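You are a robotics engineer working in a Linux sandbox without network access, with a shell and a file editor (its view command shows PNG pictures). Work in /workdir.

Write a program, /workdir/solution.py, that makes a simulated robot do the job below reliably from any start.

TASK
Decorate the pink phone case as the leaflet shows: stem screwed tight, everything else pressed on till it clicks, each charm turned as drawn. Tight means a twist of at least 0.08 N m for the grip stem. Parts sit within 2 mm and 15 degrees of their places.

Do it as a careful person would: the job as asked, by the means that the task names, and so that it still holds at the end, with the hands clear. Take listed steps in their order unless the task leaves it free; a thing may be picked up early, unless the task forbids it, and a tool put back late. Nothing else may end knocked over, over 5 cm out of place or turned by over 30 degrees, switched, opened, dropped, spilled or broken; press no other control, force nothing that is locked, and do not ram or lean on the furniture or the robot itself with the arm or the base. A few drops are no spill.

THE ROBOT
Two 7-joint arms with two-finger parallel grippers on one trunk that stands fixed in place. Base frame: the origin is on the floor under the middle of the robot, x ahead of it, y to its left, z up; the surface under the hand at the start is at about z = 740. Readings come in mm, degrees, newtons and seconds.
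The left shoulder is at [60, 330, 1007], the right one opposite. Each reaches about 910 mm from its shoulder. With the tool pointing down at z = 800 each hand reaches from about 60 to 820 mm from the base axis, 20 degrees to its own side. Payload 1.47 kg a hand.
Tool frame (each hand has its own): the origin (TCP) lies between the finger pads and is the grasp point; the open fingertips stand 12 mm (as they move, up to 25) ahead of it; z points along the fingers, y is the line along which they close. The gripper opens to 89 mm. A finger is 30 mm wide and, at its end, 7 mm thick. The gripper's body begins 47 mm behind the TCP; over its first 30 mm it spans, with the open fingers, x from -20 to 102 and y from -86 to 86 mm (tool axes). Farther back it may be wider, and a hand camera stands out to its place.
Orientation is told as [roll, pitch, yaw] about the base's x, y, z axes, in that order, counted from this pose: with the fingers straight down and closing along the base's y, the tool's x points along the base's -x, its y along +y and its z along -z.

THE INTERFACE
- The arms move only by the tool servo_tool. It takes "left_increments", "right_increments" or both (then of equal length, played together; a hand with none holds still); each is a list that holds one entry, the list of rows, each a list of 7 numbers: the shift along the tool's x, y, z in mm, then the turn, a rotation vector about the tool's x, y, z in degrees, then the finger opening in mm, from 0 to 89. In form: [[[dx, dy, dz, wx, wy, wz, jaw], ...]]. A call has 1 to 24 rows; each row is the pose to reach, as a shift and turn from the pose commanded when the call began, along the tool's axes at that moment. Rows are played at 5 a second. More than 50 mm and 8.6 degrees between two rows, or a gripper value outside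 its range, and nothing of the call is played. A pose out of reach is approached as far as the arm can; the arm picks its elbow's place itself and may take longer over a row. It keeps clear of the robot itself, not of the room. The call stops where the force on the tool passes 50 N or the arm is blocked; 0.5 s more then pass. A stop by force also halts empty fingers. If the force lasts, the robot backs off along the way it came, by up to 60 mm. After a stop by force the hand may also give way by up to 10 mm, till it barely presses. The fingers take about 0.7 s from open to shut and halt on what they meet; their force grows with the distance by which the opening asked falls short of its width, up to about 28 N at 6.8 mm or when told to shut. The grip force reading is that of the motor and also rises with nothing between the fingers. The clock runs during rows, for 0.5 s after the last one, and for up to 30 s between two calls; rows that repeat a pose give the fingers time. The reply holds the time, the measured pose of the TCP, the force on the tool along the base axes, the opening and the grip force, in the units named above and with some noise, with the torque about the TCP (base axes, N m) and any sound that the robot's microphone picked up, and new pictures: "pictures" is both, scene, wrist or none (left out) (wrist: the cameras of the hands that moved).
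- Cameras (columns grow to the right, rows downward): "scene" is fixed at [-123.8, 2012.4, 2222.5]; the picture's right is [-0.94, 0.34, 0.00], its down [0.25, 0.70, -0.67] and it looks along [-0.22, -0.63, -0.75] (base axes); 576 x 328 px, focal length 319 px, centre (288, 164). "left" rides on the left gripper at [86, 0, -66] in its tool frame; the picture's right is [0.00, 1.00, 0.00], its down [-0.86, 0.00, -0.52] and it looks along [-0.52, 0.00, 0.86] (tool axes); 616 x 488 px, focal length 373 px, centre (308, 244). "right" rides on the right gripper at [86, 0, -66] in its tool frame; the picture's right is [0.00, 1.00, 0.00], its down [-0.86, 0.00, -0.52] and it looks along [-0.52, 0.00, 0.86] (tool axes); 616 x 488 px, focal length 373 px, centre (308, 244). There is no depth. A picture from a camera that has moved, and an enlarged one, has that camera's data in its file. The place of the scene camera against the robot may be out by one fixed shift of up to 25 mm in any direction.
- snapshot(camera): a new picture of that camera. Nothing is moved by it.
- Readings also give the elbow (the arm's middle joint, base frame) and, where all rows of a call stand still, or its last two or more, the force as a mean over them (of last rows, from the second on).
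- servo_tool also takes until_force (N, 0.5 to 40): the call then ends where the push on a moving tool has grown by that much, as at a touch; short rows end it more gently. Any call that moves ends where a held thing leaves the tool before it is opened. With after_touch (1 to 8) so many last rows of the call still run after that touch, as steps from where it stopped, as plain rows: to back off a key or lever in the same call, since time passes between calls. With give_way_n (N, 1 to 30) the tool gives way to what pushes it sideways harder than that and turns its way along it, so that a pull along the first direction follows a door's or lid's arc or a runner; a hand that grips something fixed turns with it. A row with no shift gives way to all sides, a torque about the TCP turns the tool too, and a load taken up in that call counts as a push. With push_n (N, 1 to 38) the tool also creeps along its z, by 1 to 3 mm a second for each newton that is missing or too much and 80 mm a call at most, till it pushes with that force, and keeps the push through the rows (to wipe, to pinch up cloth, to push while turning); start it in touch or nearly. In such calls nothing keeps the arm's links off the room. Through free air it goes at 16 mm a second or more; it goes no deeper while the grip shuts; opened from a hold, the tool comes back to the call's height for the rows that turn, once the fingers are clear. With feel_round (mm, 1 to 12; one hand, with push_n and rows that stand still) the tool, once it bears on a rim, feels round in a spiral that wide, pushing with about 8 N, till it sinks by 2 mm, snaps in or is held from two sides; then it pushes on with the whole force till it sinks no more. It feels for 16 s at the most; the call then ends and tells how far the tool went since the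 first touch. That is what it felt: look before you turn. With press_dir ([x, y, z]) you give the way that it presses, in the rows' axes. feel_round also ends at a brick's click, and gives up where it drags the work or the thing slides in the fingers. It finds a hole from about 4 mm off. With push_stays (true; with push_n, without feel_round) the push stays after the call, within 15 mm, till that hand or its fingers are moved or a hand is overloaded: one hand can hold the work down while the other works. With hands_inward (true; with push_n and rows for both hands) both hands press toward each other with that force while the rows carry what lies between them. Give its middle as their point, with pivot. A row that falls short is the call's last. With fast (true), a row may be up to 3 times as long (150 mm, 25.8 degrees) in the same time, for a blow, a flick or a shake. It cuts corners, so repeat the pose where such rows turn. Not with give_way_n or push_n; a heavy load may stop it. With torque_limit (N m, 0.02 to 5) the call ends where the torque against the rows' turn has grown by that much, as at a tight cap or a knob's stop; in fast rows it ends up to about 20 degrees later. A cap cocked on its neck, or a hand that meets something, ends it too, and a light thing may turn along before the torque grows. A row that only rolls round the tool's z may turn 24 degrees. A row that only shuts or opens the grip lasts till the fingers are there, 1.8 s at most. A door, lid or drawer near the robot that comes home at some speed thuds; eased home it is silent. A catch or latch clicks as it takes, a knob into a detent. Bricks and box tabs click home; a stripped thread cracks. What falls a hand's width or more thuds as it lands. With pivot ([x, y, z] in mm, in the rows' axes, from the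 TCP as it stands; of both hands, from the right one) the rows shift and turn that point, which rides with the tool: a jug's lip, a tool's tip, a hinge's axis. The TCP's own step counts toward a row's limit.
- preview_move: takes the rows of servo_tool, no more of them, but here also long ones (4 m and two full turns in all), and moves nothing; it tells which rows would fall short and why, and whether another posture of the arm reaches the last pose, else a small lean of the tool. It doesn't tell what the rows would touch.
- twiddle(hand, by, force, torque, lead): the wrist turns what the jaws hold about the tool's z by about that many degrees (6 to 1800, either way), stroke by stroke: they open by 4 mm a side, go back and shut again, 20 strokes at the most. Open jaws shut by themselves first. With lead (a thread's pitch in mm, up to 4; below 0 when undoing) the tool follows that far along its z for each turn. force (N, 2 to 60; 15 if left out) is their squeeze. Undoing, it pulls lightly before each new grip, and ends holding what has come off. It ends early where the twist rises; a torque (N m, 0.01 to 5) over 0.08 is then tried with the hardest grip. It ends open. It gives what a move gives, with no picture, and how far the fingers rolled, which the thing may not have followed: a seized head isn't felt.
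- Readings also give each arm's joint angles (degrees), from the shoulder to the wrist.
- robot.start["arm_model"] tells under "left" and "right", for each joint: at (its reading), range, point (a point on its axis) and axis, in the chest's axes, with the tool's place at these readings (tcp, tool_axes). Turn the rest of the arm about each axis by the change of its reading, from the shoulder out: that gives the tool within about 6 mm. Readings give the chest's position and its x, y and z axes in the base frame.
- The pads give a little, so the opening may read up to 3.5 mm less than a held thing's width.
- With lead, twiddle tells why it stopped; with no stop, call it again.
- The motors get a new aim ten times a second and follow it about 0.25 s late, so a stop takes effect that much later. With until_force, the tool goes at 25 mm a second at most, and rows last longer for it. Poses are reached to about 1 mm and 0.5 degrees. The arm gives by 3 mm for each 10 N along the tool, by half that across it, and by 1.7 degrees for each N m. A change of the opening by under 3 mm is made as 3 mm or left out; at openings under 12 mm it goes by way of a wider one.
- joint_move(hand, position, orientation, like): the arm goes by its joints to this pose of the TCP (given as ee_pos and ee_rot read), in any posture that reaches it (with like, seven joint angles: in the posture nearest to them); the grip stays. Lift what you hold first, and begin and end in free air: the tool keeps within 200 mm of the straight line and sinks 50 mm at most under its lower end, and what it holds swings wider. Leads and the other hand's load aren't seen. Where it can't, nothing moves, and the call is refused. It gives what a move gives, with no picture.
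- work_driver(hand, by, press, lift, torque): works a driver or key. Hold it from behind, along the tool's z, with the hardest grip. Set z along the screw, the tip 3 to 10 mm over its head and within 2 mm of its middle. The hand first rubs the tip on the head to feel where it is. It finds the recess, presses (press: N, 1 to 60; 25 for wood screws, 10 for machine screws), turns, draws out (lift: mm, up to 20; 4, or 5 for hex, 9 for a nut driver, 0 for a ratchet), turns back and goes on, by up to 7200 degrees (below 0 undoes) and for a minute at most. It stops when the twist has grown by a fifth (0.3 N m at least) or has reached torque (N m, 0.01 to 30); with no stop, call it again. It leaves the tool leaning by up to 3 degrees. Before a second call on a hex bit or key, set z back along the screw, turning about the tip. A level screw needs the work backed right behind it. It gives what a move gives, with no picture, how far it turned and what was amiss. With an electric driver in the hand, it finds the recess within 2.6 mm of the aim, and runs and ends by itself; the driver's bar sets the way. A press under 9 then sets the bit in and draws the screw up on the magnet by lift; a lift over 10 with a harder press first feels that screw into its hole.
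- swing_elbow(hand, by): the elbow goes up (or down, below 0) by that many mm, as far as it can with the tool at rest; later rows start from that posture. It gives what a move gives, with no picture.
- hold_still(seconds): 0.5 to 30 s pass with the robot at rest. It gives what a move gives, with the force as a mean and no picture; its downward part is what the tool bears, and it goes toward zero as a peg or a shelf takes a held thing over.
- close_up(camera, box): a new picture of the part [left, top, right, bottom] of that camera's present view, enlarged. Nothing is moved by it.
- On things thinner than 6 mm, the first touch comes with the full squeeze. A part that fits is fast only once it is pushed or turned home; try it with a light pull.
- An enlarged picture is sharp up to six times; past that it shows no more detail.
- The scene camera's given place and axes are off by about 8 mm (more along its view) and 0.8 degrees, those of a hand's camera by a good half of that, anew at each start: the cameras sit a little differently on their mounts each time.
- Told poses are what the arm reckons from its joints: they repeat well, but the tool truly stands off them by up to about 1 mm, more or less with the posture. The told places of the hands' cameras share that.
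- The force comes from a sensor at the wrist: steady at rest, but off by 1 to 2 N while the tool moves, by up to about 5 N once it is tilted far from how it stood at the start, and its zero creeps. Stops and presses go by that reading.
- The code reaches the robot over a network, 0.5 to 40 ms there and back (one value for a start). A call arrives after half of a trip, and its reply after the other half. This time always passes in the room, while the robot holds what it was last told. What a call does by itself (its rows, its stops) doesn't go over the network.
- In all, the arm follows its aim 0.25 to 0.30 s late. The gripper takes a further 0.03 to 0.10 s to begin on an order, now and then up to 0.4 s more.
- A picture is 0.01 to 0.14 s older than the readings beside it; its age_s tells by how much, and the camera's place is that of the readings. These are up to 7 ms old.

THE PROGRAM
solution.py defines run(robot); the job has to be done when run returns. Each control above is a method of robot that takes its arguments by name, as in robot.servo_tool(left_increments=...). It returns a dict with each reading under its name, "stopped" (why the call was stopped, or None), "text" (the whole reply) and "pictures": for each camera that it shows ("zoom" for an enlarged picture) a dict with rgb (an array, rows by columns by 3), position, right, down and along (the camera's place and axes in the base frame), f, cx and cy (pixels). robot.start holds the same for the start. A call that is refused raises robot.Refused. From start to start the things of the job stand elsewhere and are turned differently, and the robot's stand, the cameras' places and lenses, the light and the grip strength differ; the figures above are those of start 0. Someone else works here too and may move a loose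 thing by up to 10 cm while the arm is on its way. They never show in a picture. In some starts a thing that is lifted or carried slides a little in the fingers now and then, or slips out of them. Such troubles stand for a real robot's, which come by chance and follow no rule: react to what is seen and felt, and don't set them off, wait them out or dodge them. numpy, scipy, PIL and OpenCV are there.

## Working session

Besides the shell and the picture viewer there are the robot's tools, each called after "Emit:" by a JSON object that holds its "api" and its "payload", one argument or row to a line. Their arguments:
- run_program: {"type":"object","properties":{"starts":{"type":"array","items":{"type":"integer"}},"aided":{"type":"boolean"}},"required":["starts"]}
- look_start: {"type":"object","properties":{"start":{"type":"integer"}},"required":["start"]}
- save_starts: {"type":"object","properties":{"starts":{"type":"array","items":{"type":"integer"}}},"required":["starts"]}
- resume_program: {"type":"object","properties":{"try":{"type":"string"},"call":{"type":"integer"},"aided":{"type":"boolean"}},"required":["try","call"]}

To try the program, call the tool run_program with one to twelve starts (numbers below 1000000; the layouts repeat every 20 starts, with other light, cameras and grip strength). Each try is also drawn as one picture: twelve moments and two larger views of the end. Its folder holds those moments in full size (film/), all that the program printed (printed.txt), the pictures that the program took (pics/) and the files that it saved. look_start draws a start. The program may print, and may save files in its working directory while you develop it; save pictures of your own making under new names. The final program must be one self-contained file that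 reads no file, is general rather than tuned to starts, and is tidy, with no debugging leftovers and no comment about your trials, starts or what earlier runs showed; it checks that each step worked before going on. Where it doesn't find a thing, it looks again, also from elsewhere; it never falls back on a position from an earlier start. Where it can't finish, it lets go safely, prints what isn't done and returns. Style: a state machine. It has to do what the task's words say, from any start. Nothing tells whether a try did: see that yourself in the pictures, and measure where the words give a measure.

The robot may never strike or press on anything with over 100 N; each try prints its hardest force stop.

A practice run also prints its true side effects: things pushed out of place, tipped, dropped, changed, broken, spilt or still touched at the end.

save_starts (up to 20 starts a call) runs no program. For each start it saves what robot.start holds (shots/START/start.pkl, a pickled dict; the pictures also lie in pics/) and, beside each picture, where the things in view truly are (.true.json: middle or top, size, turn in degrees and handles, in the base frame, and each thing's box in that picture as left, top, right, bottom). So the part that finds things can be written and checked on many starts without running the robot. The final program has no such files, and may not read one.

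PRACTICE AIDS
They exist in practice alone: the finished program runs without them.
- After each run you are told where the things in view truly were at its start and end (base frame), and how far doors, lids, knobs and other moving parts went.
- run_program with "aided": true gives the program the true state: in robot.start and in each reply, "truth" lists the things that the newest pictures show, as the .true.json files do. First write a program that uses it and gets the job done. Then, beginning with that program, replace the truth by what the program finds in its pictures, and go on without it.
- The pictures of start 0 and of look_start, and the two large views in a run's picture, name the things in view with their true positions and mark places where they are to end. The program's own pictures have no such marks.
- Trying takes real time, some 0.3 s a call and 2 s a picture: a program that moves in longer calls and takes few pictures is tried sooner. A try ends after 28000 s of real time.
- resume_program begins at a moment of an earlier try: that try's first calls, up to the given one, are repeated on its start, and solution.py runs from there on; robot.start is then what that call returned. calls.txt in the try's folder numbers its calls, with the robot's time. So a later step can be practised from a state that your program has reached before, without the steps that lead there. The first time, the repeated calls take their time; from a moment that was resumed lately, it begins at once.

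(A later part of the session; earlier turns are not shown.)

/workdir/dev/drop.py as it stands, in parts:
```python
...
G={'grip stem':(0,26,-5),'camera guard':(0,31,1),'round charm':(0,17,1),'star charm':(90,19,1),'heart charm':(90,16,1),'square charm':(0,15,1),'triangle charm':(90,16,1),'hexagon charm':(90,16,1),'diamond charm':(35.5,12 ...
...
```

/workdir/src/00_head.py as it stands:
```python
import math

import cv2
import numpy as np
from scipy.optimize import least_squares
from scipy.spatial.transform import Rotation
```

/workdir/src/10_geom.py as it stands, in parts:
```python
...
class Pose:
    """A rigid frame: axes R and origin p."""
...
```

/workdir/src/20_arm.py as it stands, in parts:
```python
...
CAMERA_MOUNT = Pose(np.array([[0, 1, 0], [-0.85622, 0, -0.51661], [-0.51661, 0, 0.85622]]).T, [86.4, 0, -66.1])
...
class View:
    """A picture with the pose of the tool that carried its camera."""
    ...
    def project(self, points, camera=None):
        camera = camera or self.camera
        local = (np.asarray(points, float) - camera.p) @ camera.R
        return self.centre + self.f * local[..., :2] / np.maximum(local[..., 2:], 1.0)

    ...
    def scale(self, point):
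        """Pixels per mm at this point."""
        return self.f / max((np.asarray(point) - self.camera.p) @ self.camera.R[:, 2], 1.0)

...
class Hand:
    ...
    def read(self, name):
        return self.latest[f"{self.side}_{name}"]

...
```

View /workdir/tmp/a.png

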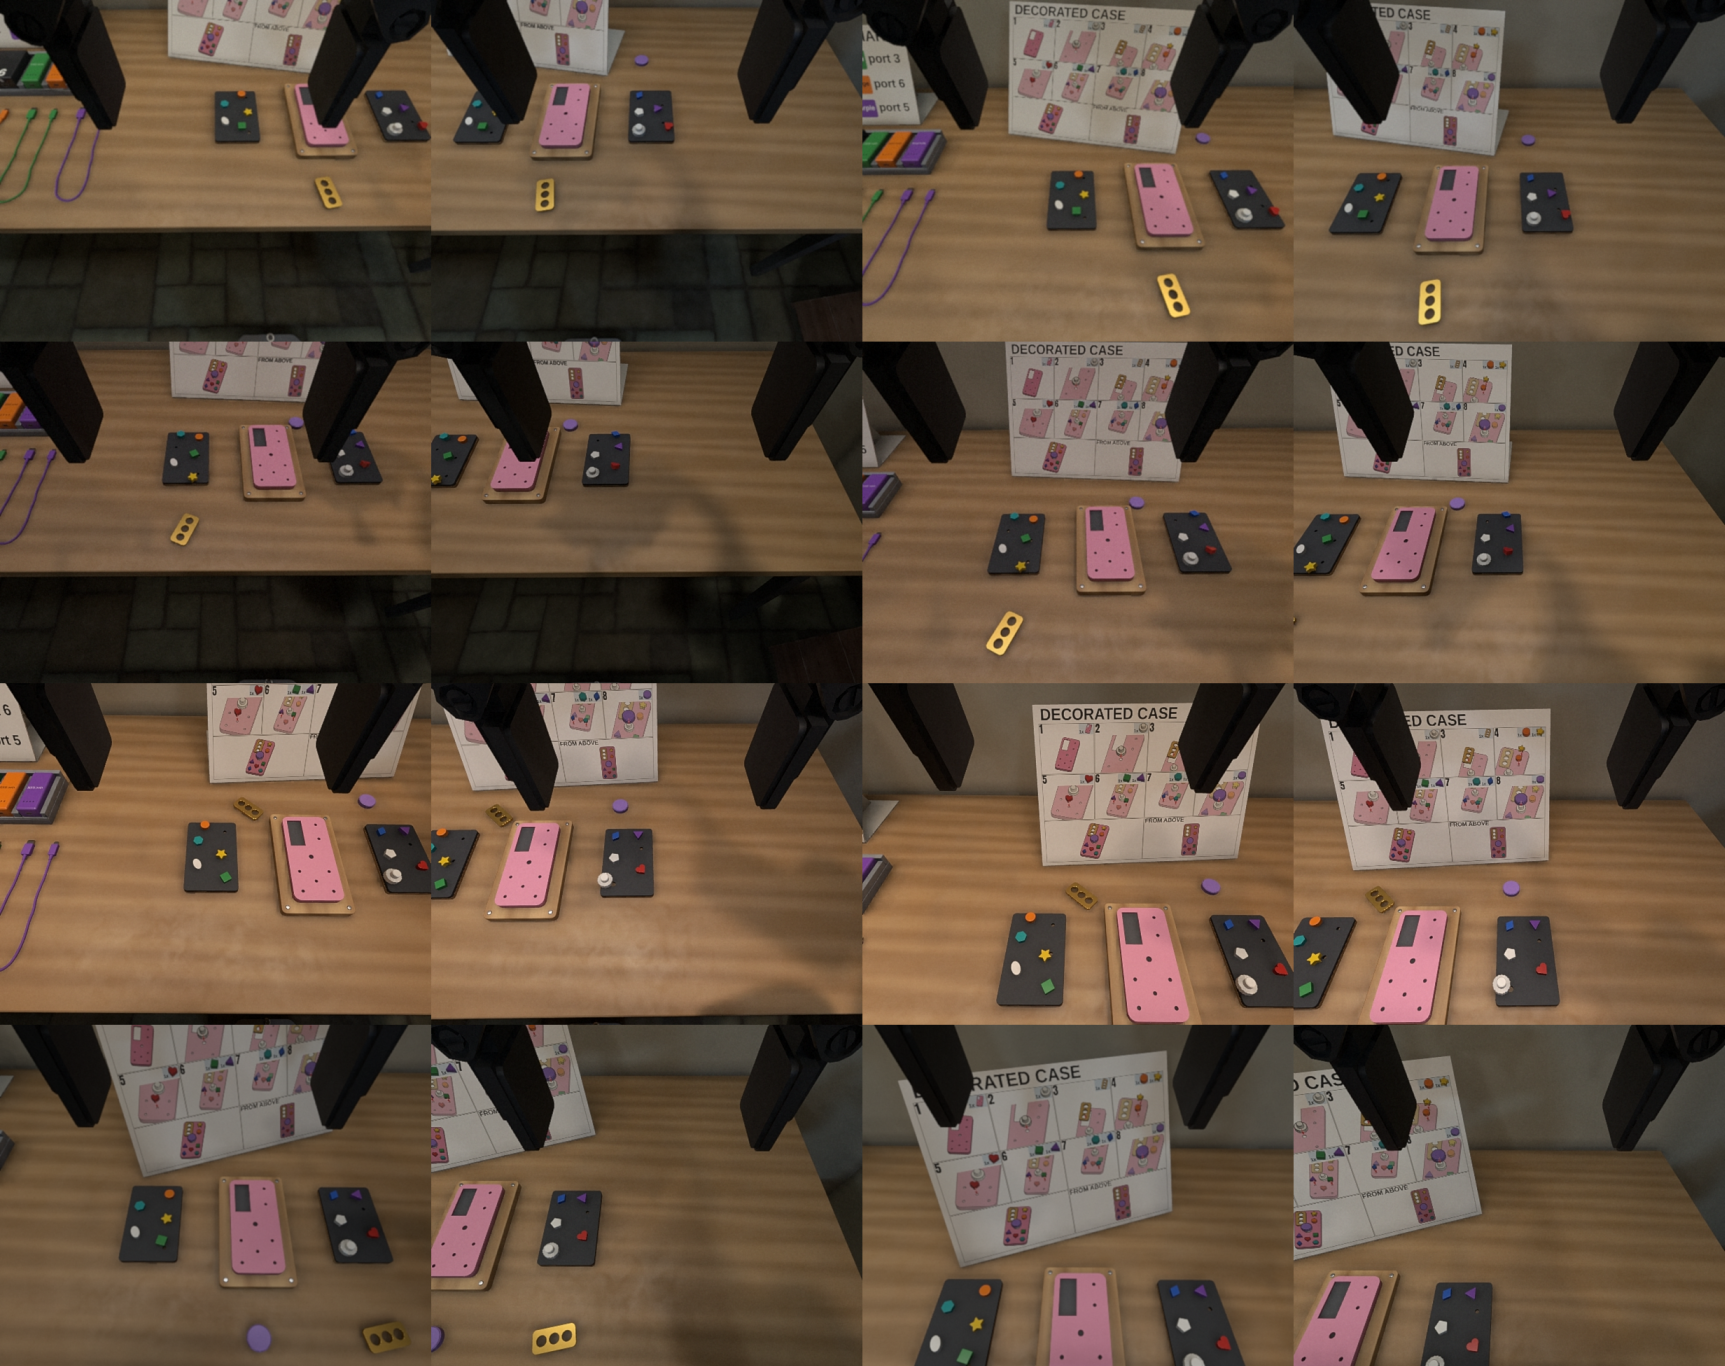

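Emit:
{"api": "run_program", "payload": {
  "starts": [7,26,30,33,34,37],
  "aided": true
}}

```text
start 7: the program ran to its end; ended at 228 s after 226 calls; force stops 0; side effects: none; picture: runs/015_start7/film.png
truly, at the start (base frame, mm): star charm middle [505.0, 232.0, 758.0], turned 107.0 degrees; round charm middle [548.0, 220.0, 754.0], turned -90.0 degrees; triangle charm middle [509.0, -125.0, 758.0], turned 12.0 degrees; square charm middle [448.0, 220.0, 754.0], turned -60.0 degrees; heart charm middle [473.0, -130.0, 754.0], turned -50.0 degrees; diamond charm middle [548.0, -80.0, 754.0], turned -120.0 degrees; hexagon charm middle [523.0, 270.0, 754.0], turned -75.0 degrees; camera guard middle [338.0, 57.0, 744.0], turned -76.0 degrees; grip stem middle [448.0, -80.0, 759.0], turned -90.0 degrees; grip disc middle [341.0, -66.0, 745.0], turned -142.0 degrees; oval charm middle [473.0, 270.0, 754.0], turned -65.0 degrees; pentagon charm middle [499.0, -80.0, 754.0], turned -65.0 degrees; charm case middle [488.0, 70.0, 762.0], turned -90.0 degrees; leaflet middle [720.0, 151.0, 873.0], turned -95.0 degrees
truly, at the end (base frame, mm): star charm middle [505.0, 232.0, 758.0], turned 107.0 degrees; round charm middle [349.0, 228.0, 749.0], turned -147.0 degrees; hexagon charm middle [523.0, 270.0, 754.0], turned -75.0 degrees; grip disc middle [302.0, -144.0, 745.0], turned -128.0 degrees; purple lead middle [388.0, 565.0, 742.0]; oval charm middle [473.0, 270.0, 754.0], turned -65.0 degrees; small purple plug middle [507.0, 541.0, 744.0], turned -90.0 degrees; large purple plug middle [508.0, 589.0, 744.0], turned -90.0 degrees; pocket power bank middle [623.0, 595.0, 771.0], turned -90.0 degrees
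round g16.8 z749 T90; star g18.8 SLIP z758 T0; square g14.8 z775 T31; hexagon g16.0 z754 T0; stem g26.0 z763 T125; guard g31.2 z744 T0; heart g16.4 z758 T180; diamond g12.4 z746 T90; disc g0.0 z745 T0

start 26: the program ran to its end; ended at 270 s after 258 calls; force stops 1, the hardest at 50 N; side effects: none; picture: runs/015_start26/film.png
truly, at the start (base frame, mm): star charm middle [599.0, 170.0, 754.0], turned -70.0 degrees; round charm middle [648.0, 170.0, 754.0], turned -90.0 degrees; triangle charm middle [659.0, -172.0, 758.0], turned 107.0 degrees; square charm middle [563.0, 172.0, 758.0], turned 175.0 degrees; heart charm middle [573.0, -180.0, 754.0], turned -50.0 degrees; diamond charm middle [648.0, -130.0, 754.0], turned -120.0 degrees; hexagon charm middle [623.0, 220.0, 754.0], turned -75.0 degrees; camera guard middle [394.0, -12.0, 744.0], turned -10.0 degrees; grip stem middle [548.0, -130.0, 759.0], turned -90.0 degrees; grip disc middle [632.0, -61.0, 745.0], turned -88.0 degrees; pentagon charm middle [599.0, -130.0, 754.0], turned -65.0 degrees; charm case middle [588.0, 20.0, 762.0], turned -90.0 degrees; oval charm middle [573.0, 220.0, 754.0], turned -65.0 degrees
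truly, at the end (base frame, mm): star charm middle [599.0, 170.0, 754.0], turned -75.0 degrees; triangle charm middle [457.0, -203.0, 746.0], turned -171.0 degrees; hexagon charm middle [456.0, 220.0, 746.0], turned -82.0 degrees; camera guard middle [592.0, 23.0, 773.0], turned 4.0 degrees; grip stem middle [626.0, 39.0, 775.0], turned -100.0 degrees; grip disc middle [633.0, -62.0, 745.0], turned -88.0 degrees; purple lead middle [488.0, 515.0, 742.0]; oval charm middle [573.0, 220.0, 754.0], turned -65.0 degrees
round g16.8 z754 T0; star g18.9 z754 T0; square g15.0 z746 T31; hexagon g16.1 z746 T0; stem g25.9 z780 T0; guard g30.8 z773 T0; heart g16.4 z774 T39; triangle g16.1 z746 T180; diamond g12.2 z781 T88; disc g0.0 z745 T0

start 30: the program ran to its end; ended at 269 s after 259 calls; force stops 0; side effects: none; picture: runs/015_start30/film.png
truly, at the start (base frame, mm): star charm middle [538.0, 159.0, 758.0], turned -159.0 degrees; round charm middle [598.0, 170.0, 754.0], turned -90.0 degrees; triangle charm middle [575.0, -181.0, 754.0], turned -115.0 degrees; square charm middle [498.0, 170.0, 754.0], turned -60.0 degrees; heart charm middle [523.0, -180.0, 754.0], turned -50.0 degrees; diamond charm middle [598.0, -130.0, 754.0], turned -120.0 degrees; hexagon charm middle [573.0, 220.0, 754.0], turned -75.0 degrees; camera guard middle [411.0, 117.0, 744.0], turned -108.0 degrees; grip stem middle [498.0, -130.0, 759.0], turned -90.0 degrees; grip disc middle [360.0, 25.0, 745.0], turned 60.0 degrees; pentagon charm middle [549.0, -130.0, 754.0], turned -65.0 degrees; charm case middle [538.0, 20.0, 762.0], turned -90.0 degrees; oval charm middle [523.0, 220.0, 754.0], turned -65.0 degrees; leaflet middle [798.0, -34.0, 873.0],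 turned -81.0 degrees
truly, at the end (base frame, mm): star charm middle [387.0, 190.0, 754.0], turned -155.0 degrees; round charm middle [487.0, 20.0, 777.0], turned -124.0 degrees; square charm middle [500.0, 169.0, 759.0], turned -64.0 degrees; diamond charm middle [308.0, -106.0, 746.0], turned 0.0 degrees; camera guard middle [402.0, 173.0, 744.0], turned -124.0 degrees; grip disc middle [416.0, 44.0, 745.0], turned -140.0 degrees
guard g0.0 z744 T0; round g16.8 z777 T79; star g18.8 z754 T180; square g15.2 z759 T90; hexagon g16.0 z775 T0; disc g34.0 z745 T180; stem g26.0 z751 T0; heart g16.4 z771 T24; triangle g16.4 z744 T90; diamond g12.4 z746 T90

start 33: the program ran to its end; ended at 269 s after 258 calls; force stops 0; side effects: none; picture: runs/015_start33/film.png
truly, at the start (base frame, mm): star charm middle [499.0, 120.0, 754.0], turned -70.0 degrees; round charm middle [548.0, 120.0, 754.0], turned -90.0 degrees; triangle charm middle [525.0, -231.0, 754.0], turned -115.0 degrees; square charm middle [448.0, 120.0, 754.0], turned -60.0 degrees; heart charm middle [491.0, -223.0, 758.0], turned 15.0 degrees; diamond charm middle [548.0, -180.0, 754.0], turned -120.0 degrees; hexagon charm middle [523.0, 170.0, 754.0], turned -75.0 degrees; camera guard middle [324.0, 14.0, 744.0], turned 106.0 degrees; grip stem middle [448.0, -180.0, 759.0], turned -90.0 degrees; grip disc middle [411.0, -266.0, 745.0], turned -118.0 degrees; charm case middle [488.0, -30.0, 762.0], turned -90.0 degrees; oval charm middle [473.0, 170.0, 754.0], turned -65.0 degrees; pentagon charm middle [499.0, -180.0, 754.0], turned -65.0 degrees
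truly, at the end (base frame, mm): round charm middle [326.0, 112.0, 746.0], turned -89.0 degrees; square charm middle [348.0, 119.0, 746.0], turned -62.0 degrees; heart charm middle [455.0, -97.0, 746.0], turned 37.0 degrees; hexagon charm middle [356.0, 170.0, 746.0], turned -76.0 degrees; camera guard middle [324.0, 13.0, 744.0], turned 106.0 degrees; grip stem middle [565.0, -144.0, 751.0], turned -58.0 degrees; grip disc middle [407.0, -255.0, 745.0], turned -97.0 degrees; purple lead middle [388.0, 465.0, 742.0]; small purple plug middle [507.0, 441.0, 744.0], turned -90.0 degrees; large purple plug middle [508.0, 489.0, 744.0], turned -90.0 degrees; oval charm middle [473.0, 170.0, 754.0], turned -65.0 degrees; pentagon charm middle [499.0, -180.0, 754.0], turned -65.0 degrees; pocket power bank middle [623.0, 495.0, 771.0], turned -90.0 degrees; pocket power bank middle [623.0, 550.0, 771.0], turned -90.0 degrees; pocket power bank middle [623.0, 605.0, 771.0], turned -90.0 degrees
guard g30.7 z744 T0; round g17.3 z746 T0; star g18.7 z775 T28; square g15.1 z746 T0; hexagon g16.1 z746 T0; stem g25.9 z751 T124; heart g16.3 z746 T180; triangle g16.1 z775 T180; diamond g12.5 z775 T0; disc g17.3 z745 T0

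start 34: the program ran to its end; ended at 258 s after 258 calls; force stops 0; side effects: none; picture: runs/015_start34/film.png
truly, at the start (base frame, mm): star charm middle [543.0, 217.0, 758.0], turned 118.0 degrees; round charm middle [607.0, 210.0, 758.0], turned -56.0 degrees; triangle charm middle [567.0, -126.0, 758.0], turned 123.0 degrees; square charm middle [498.0, 220.0, 754.0], turned -60.0 degrees; heart charm middle [523.0, -130.0, 754.0], turned -50.0 degrees; diamond charm middle [598.0, -80.0, 754.0], turned -120.0 degrees; hexagon charm middle [573.0, 270.0, 754.0], turned -75.0 degrees; camera guard middle [340.0, 174.0, 744.0], turned -168.0 degrees; grip stem middle [498.0, -80.0, 759.0], turned -90.0 degrees; grip disc middle [435.0, -161.0, 745.0], turned 8.0 degrees; oval charm middle [523.0, 270.0, 754.0], turned -65.0 degrees; charm case middle [538.0, 70.0, 762.0], turned -90.0 degrees; pentagon charm middle [549.0, -80.0, 754.0], turned -65.0 degrees; purple lead middle [438.0, 565.0, 742.0]; small purple plug middle [557.0, 541.0, 744.0], turned -90.0 degrees
truly, at the end (base frame, mm): hexagon charm middle [579.0, 267.0, 758.0], turned -94.0 degrees; grip disc middle [437.0, -161.0, 745.0], turned 7.0 degrees; purple lead middle [438.0, 565.0, 742.0]; oval charm middle [523.0, 270.0, 754.0], turned -65.0 degrees; small purple plug middle [557.0, 541.0, 744.0], turned -90.0 degrees; large purple plug middle [558.0, 589.0, 744.0], turned -90.0 degrees
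guard g31.4 z773 T0; round g16.8 z770 T0; star g19.1 z775 T28; square g15.2 z770 T31; hexagon g15.8 z758 T0; stem g26.1 z763 T125; heart g16.8 z780 T35; triangle g16.5 z777 T96; diamond g12.5 z783 T180; disc g34.0 z745 T0

start 37: the program ran to its end; ended at 265 s after 253 calls; force stops 0; side effects: charm triangle on the floor; picture: runs/015_start37/film.png
truly, at the start (base frame, mm): star charm middle [549.0, 120.0, 754.0], turned -70.0 degrees; round charm middle [598.0, 120.0, 754.0], turned -90.0 degrees; triangle charm middle [600.0, -218.0, 758.0], turned -94.0 degrees; square charm middle [505.0, 128.0, 758.0], turned 148.0 degrees; heart charm middle [523.0, -230.0, 754.0], turned -50.0 degrees; diamond charm middle [598.0, -180.0, 754.0], turned -120.0 degrees; hexagon charm middle [573.0, 170.0, 754.0], turned -75.0 degrees; camera guard middle [525.0, 250.0, 744.0], turned -71.0 degrees; grip stem middle [498.0, -180.0, 759.0], turned -90.0 degrees; grip disc middle [414.0, -46.0, 745.0], turned -103.0 degrees; pentagon charm middle [549.0, -180.0, 754.0], turned -65.0 degrees; charm case middle [538.0, -30.0, 762.0], turned -90.0 degrees; oval charm middle [523.0, 170.0, 754.0], turned -65.0 degrees; leaflet middle [776.0, 89.0, 873.0], turned -96.0 degrees; small purple plug middle [557.0, 441.0, 744.0], turned -90.0 degrees; purple lead middle [438.0, 465.0, 742.0]
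truly, at the end (base frame, mm): round charm middle [387.0, 111.0, 746.0], turned -92.0 degrees; hexagon charm middle [556.0, 152.0, 758.0], turned -11.0 degrees; camera guard middle [524.0, 250.0, 744.0], turned -70.0 degrees; grip disc middle [411.0, 44.0, 745.0], turned 27.0 degrees; purple lead middle [438.0, 465.0, 742.0]; small purple plug middle [557.0, 441.0, 744.0], turned -90.0 degrees; large purple plug middle [558.0, 489.0, 744.0], turned -90.0 degrees; oval charm middle [523.0, 170.0, 754.0], turned -65.0 degrees
guard g31.2 z744 T0; round g16.8 z746 T0; star g18.8 z775 T180; square g14.8 z746 T31; hexagon g16.0 z758 T180; stem g26.0 z753 T90; heart g16.8 z774 T44; triangle g16.0 z5 T42; diamond g12.4 z775 T90; disc g34.0 z745 T180
```

```bash
cd /workdir
python3 -c "
import cv2,pickle,numpy as np
N=['grip stem','camera guard','round charm','star charm','heart charm','square charm','triangle charm','hexagon charm','diamond charm','grip disc']
rows=[]
for r in ['014_start8','014_start3','014_start19','015_start7','015_start26','015_start30','015_start33','015_start34','015_start37']:
    D=pickle.load(open(f'runs/{r}/data.pkl','rb'))
    rows.append(np.hstack([cv2.resize(D[n][-1]['rgb'][::-1,::-1,::-1][:,64:-64],(190,190),interpolation=cv2.INTER_AREA) if n in D else np.zeros((190,190,3),np.uint8) for n in N]))
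cv2.imwrite('tmp/a.png',np.vstack(rows))
"
```

```text
(no output)
```

View /workdir/tmp/a.png

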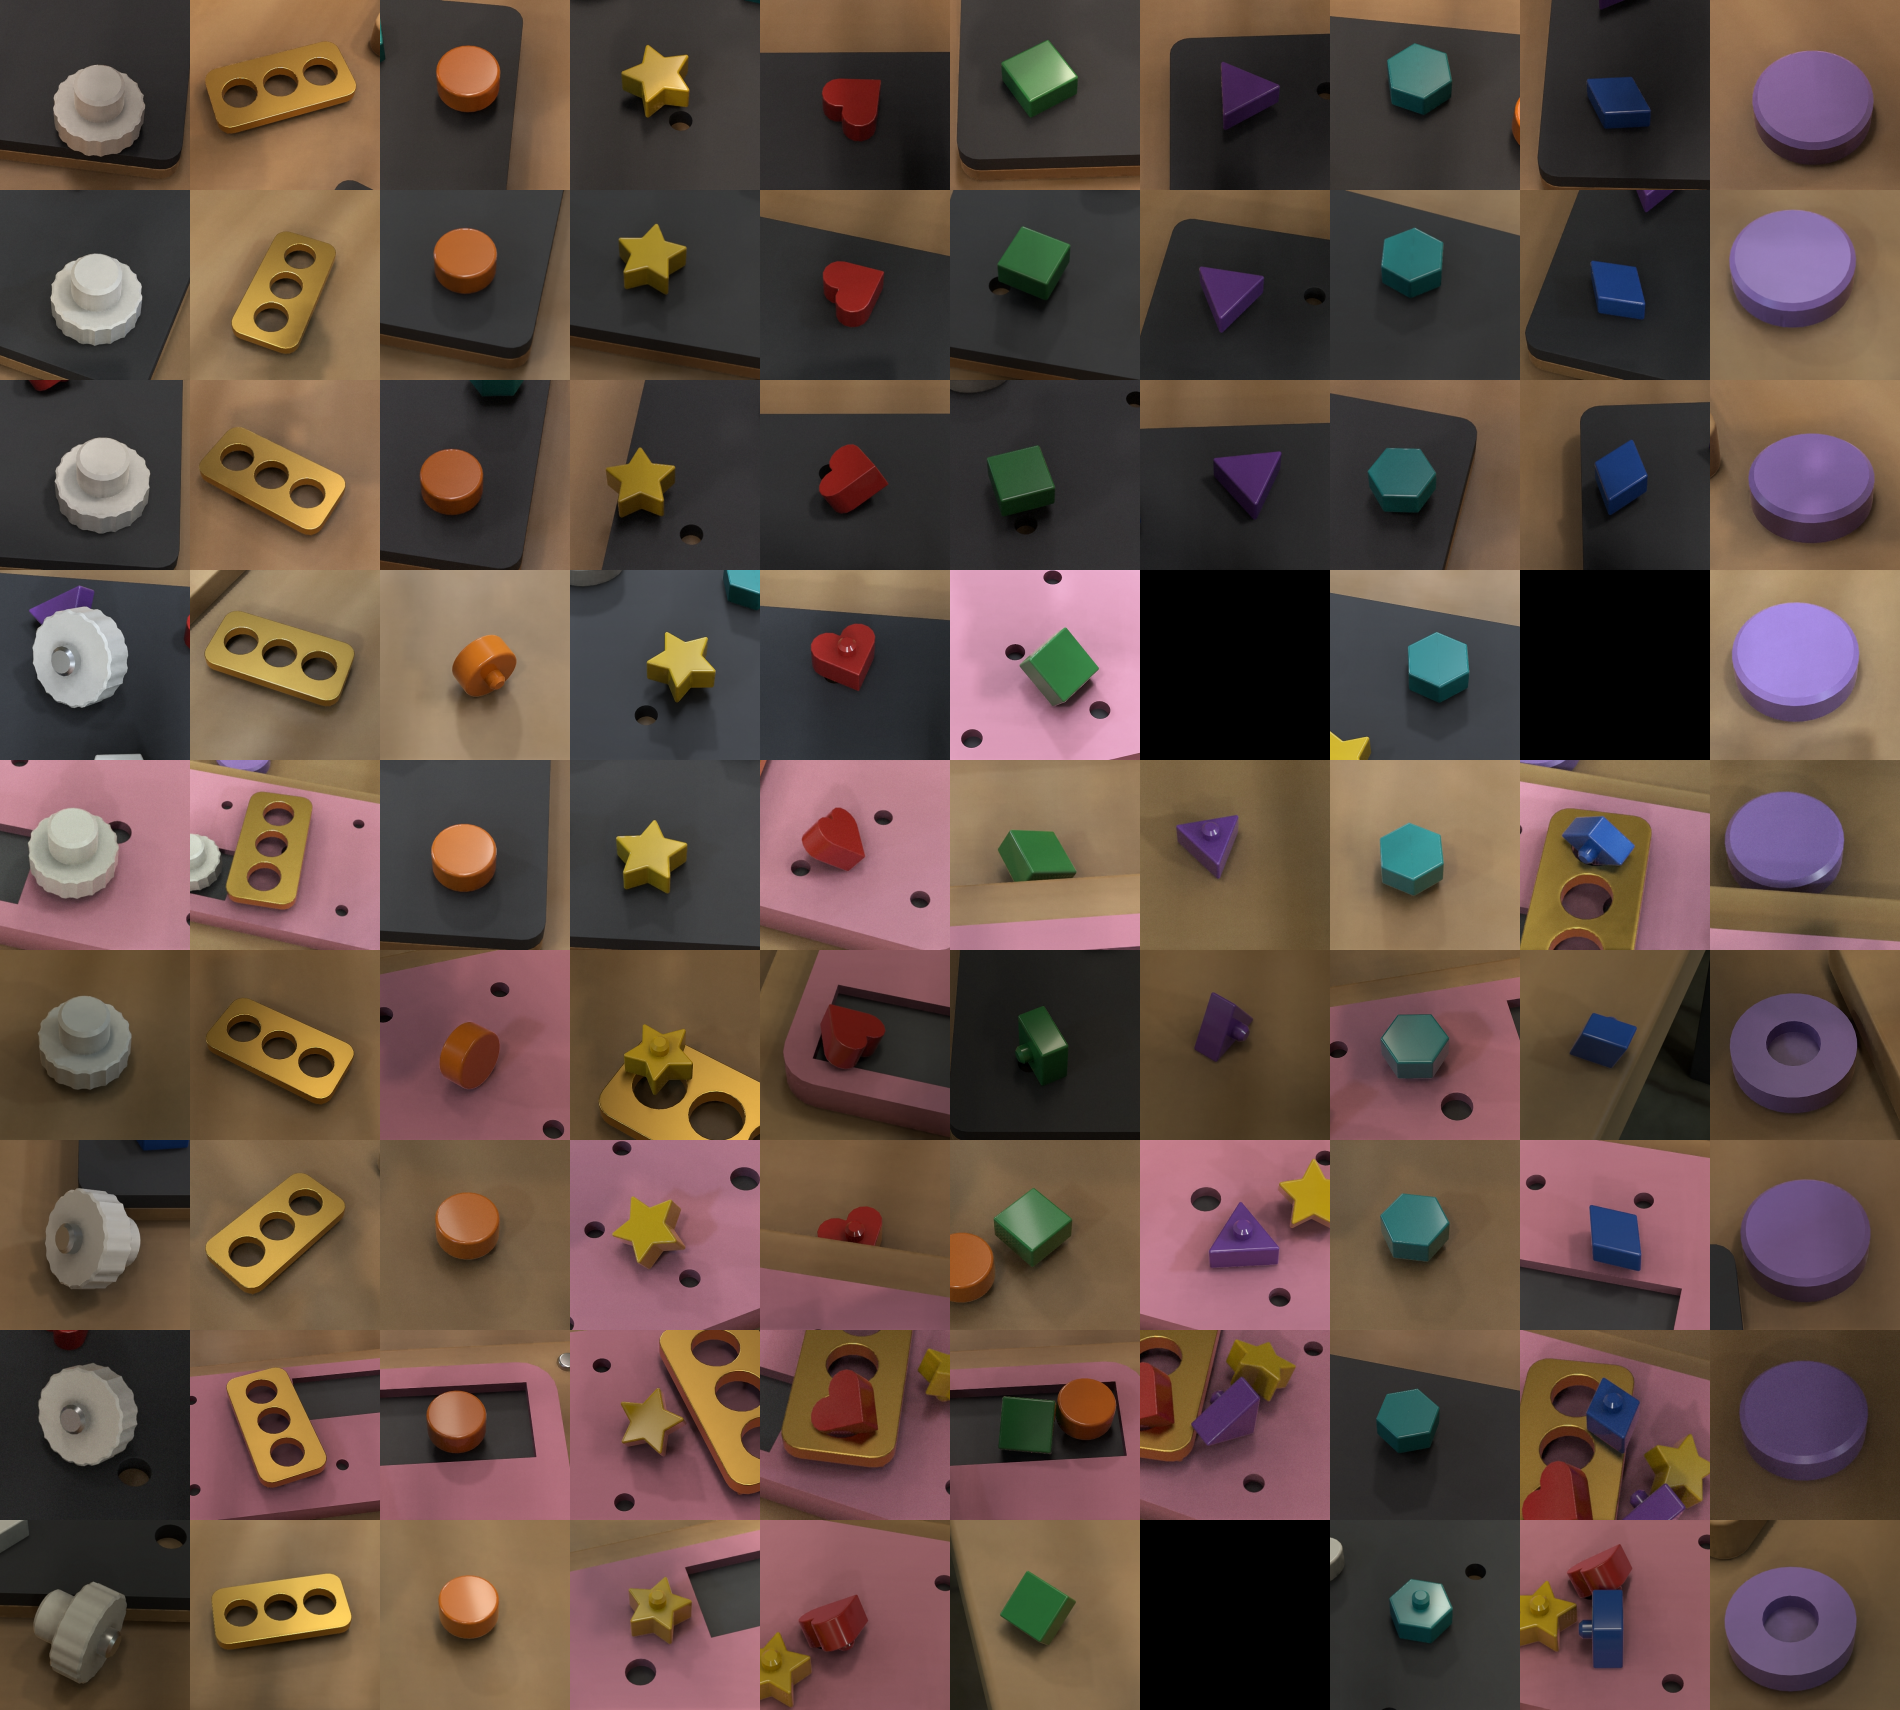

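```bash
cd /workdir
cat > tmp/col.py <<'E'
import pickle,glob
exec(open('src/00_head.py').read()+open('src/10_geom.py').read()+open('src/20_arm.py').read())
np.set_printoptions(suppress=True,linewidth=200,precision=2)
N=['grip stem','camera guard','round charm','star charm','heart charm','square charm','triangle charm','hexagon charm','diamond charm','grip disc']
def V(d): return View(d,Pose(d['R'],d['p']),CAMERA_MOUNT)
S={n:[] for n in N+['wood','pink','tray']}
for f in sorted(glob.glob('runs/01[45]*/data.pkl')):
    D=pickle.load(open(f,'rb')); G={}
    for side in ('left','right'):
        im=[d for d in D['cal'] if d['side']==side][2]['rgb'].astype(float)+1
        m=(im[...,0]>1.2*im[...,1])&(im[...,2]>0.95*im[...,1])&(im[...,0]>70)&(im[...,0]>im[...,2])
        p=np.median(im[m],0); w=np.median(im[(im[...,0]>1.15*im[...,1])&(im[...,2]<.85*im[...,1])&(im[...,0]>50)],0)
        print(f[5:17],side,p,p/p[1],w/w[1],w/p)
        G[side]=np.array([200,122,152])/p
        for d in D['cal']+D['survey']:
            if d['side']!=side: continue
            a=cv2.GaussianBlur(d['rgb'],(0,0),1).astype(np.float32)*G[side].astype(np.float32); S['wood'].append(a[::9,::9].reshape(-1,3))
    for n in N:
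        for d in D.get(n,[]):
            if n not in d['truth']: continue
            v=V(d); X=np.array(d['truth'][n]['centre']); u=v.project(X); r=v.scale(X)*(3 if 'charm' in n else 8)
            a=cv2.GaussianBlur(d['rgb'],(0,0),2).astype(np.float32)*G[d['side']].astype(np.float32)
            if 'guard' in n: r=v.scale(X)*14
            S[n].append(a[max(0,int(u[1]-r)):int(u[1]+r):4,max(0,int(u[0]-r)):int(u[0]+r):4].reshape(-1,3))
rows=[]
for n in N+['wood']:
    a=np.concatenate(S[n]); h=cv2.cvtColor(a[None].astype(np.float32)/255,cv2.COLOR_RGB2HSV)[0]
    h=h[h[:,2]>0.1]
    H=np.histogram2d(1-h[:,1],(h[:,0]+60)%360,[100,360],[[0,1],[0,360]])[0]
    H=np.log1p(H/len(h)*3e4); H=(H/H.max()*255).astype(np.uint8); H=cv2.cvtColor(cv2.resize(H,None,fx=2,fy=1.5,interpolation=0),cv2.COLOR_GRAY2BGR)
    for x in range(0,360,30): cv2.line(H,(2*x,0),(2*x,150),(90,40,0)); cv2.putText(H,str((x-60)%360),(2*x,148),0,.35,(0,255,0))
    for y in range(0,150,30): cv2.line(H,(0,y),(720,y),(0,0,255) if y==0 else (90,40,0))
    cv2.putText(H,n,(300,20),0,.5,(0,255,255)); rows.append(H)
rows.append(rows[0]*0)
cv2.imwrite('tmp/a.png',np.hstack([np.vstack(rows[:6]),np.vstack(rows[6:])]))
E
python3 tmp/col.py
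```

```text
014_start18/ left [150.  97. 110.] [1.55 1.   1.13] [1.27 1.   0.7 ] [0.75 0.91 0.56]
014_start18/ right [155. 102. 117.] [1.52 1.   1.15] [1.24 1.   0.73] [0.72 0.88 0.56]
014_start19/ left [152.  95. 108.] [1.6  1.   1.14] [1.3  1.   0.72] [0.74 0.92 0.58]
014_start19/ right [121.  77.  89.] [1.57 1.   1.16] [1.28 1.   0.71] [0.83 1.01 0.62]
014_start22/ left [145.  93. 109.] [1.56 1.   1.17] [1.28 1.   0.72] [0.73 0.89 0.55]
014_start22/ right [129.  87. 103.] [1.48 1.   1.18] [1.23 1.   0.71] [0.8  0.97 0.58]
014_start24/ left [140.  95. 115.] [1.47 1.   1.21] [1.19 1.   0.77] [0.76 0.95 0.6 ]
014_start24/ right [133.  87. 103.] [1.53 1.   1.18] [1.25 1.   0.75] [0.79 0.97 0.61]
014_start29/ left [175. 107. 116.] [1.64 1.   1.08] [1.36 1.   0.67] [0.78 0.93 0.58]
014_start29/ right [151.  93. 100.] [1.62 1.   1.08] [1.33 1.   0.66] [0.75 0.92 0.57]
014_start3/d left [137.  90. 104.] [1.52 1.   1.16] [1.27 1.   0.72] [0.73 0.88 0.55]
014_start3/d right [152.  99. 113.] [1.54 1.   1.14] [1.27 1.   0.7 ] [0.74 0.9  0.55]
014_start36/ left [147.  93. 104.] [1.58 1.   1.12] [1.33 1.   0.69] [0.77 0.91 0.57]
014_start36/ right [171. 107. 119.] [1.6  1.   1.11] [1.33 1.   0.67] [0.78 0.94 0.57]
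014_start8/d left [184. 113. 123.] [1.63 1.   1.09] [1.38 1.   0.67] [0.77 0.91 0.56]
014_start8/d right [171. 108. 121.] [1.58 1.   1.12] [1.33 1.   0.7 ] [0.77 0.92 0.57]
015_start26/ left [124.  80.  93.] [1.55 1.   1.16] [1.26 1.   0.73] [0.75 0.93 0.58]
015_start26/ right [120.  80.  90.] [1.5  1.   1.12] [1.22 1.   0.69] [0.75 0.93 0.57]
015_start30/ left [147.  92.  98.] [1.6  1.   1.07] [1.3  1.   0.65] [0.74 0.91 0.56]
015_start30/ right [121.  79.  86.] [1.53 1.   1.09] [1.27 1.   0.67] [0.77 0.92 0.57]
015_start33/ left [163. 108. 125.] [1.51 1.   1.16] [1.25 1.   0.72] [0.73 0.88 0.54]
015_start33/ right [156. 102. 116.] [1.53 1.   1.14] [1.28 1.   0.72] [0.76 0.9  0.57]
015_start34/ left [152.  95. 107.] [1.6  1.   1.13] [1.33 1.   0.7 ] [0.77 0.93 0.58]
015_start34/ right [139.  89. 101.] [1.56 1.   1.13] [1.29 1.   0.69] [0.78 0.94 0.57]
015_start37/ left [181. 119. 131.] [1.52 1.   1.1 ] [1.25 1.   0.69] [0.75 0.91 0.56]
015_start37/ right [130.  82.  87.] [1.59 1.   1.06] [1.31 1.   0.64] [0.72 0.88 0.53]
015_start7/d left [163. 112. 135.] [1.46 1.   1.21] [1.22 1.   0.78] [0.75 0.89 0.58]
015_start7/d right [154. 106. 130.] [1.45 1.   1.23] [1.21 1.   0.75] [0.76 0.92 0.56]
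```

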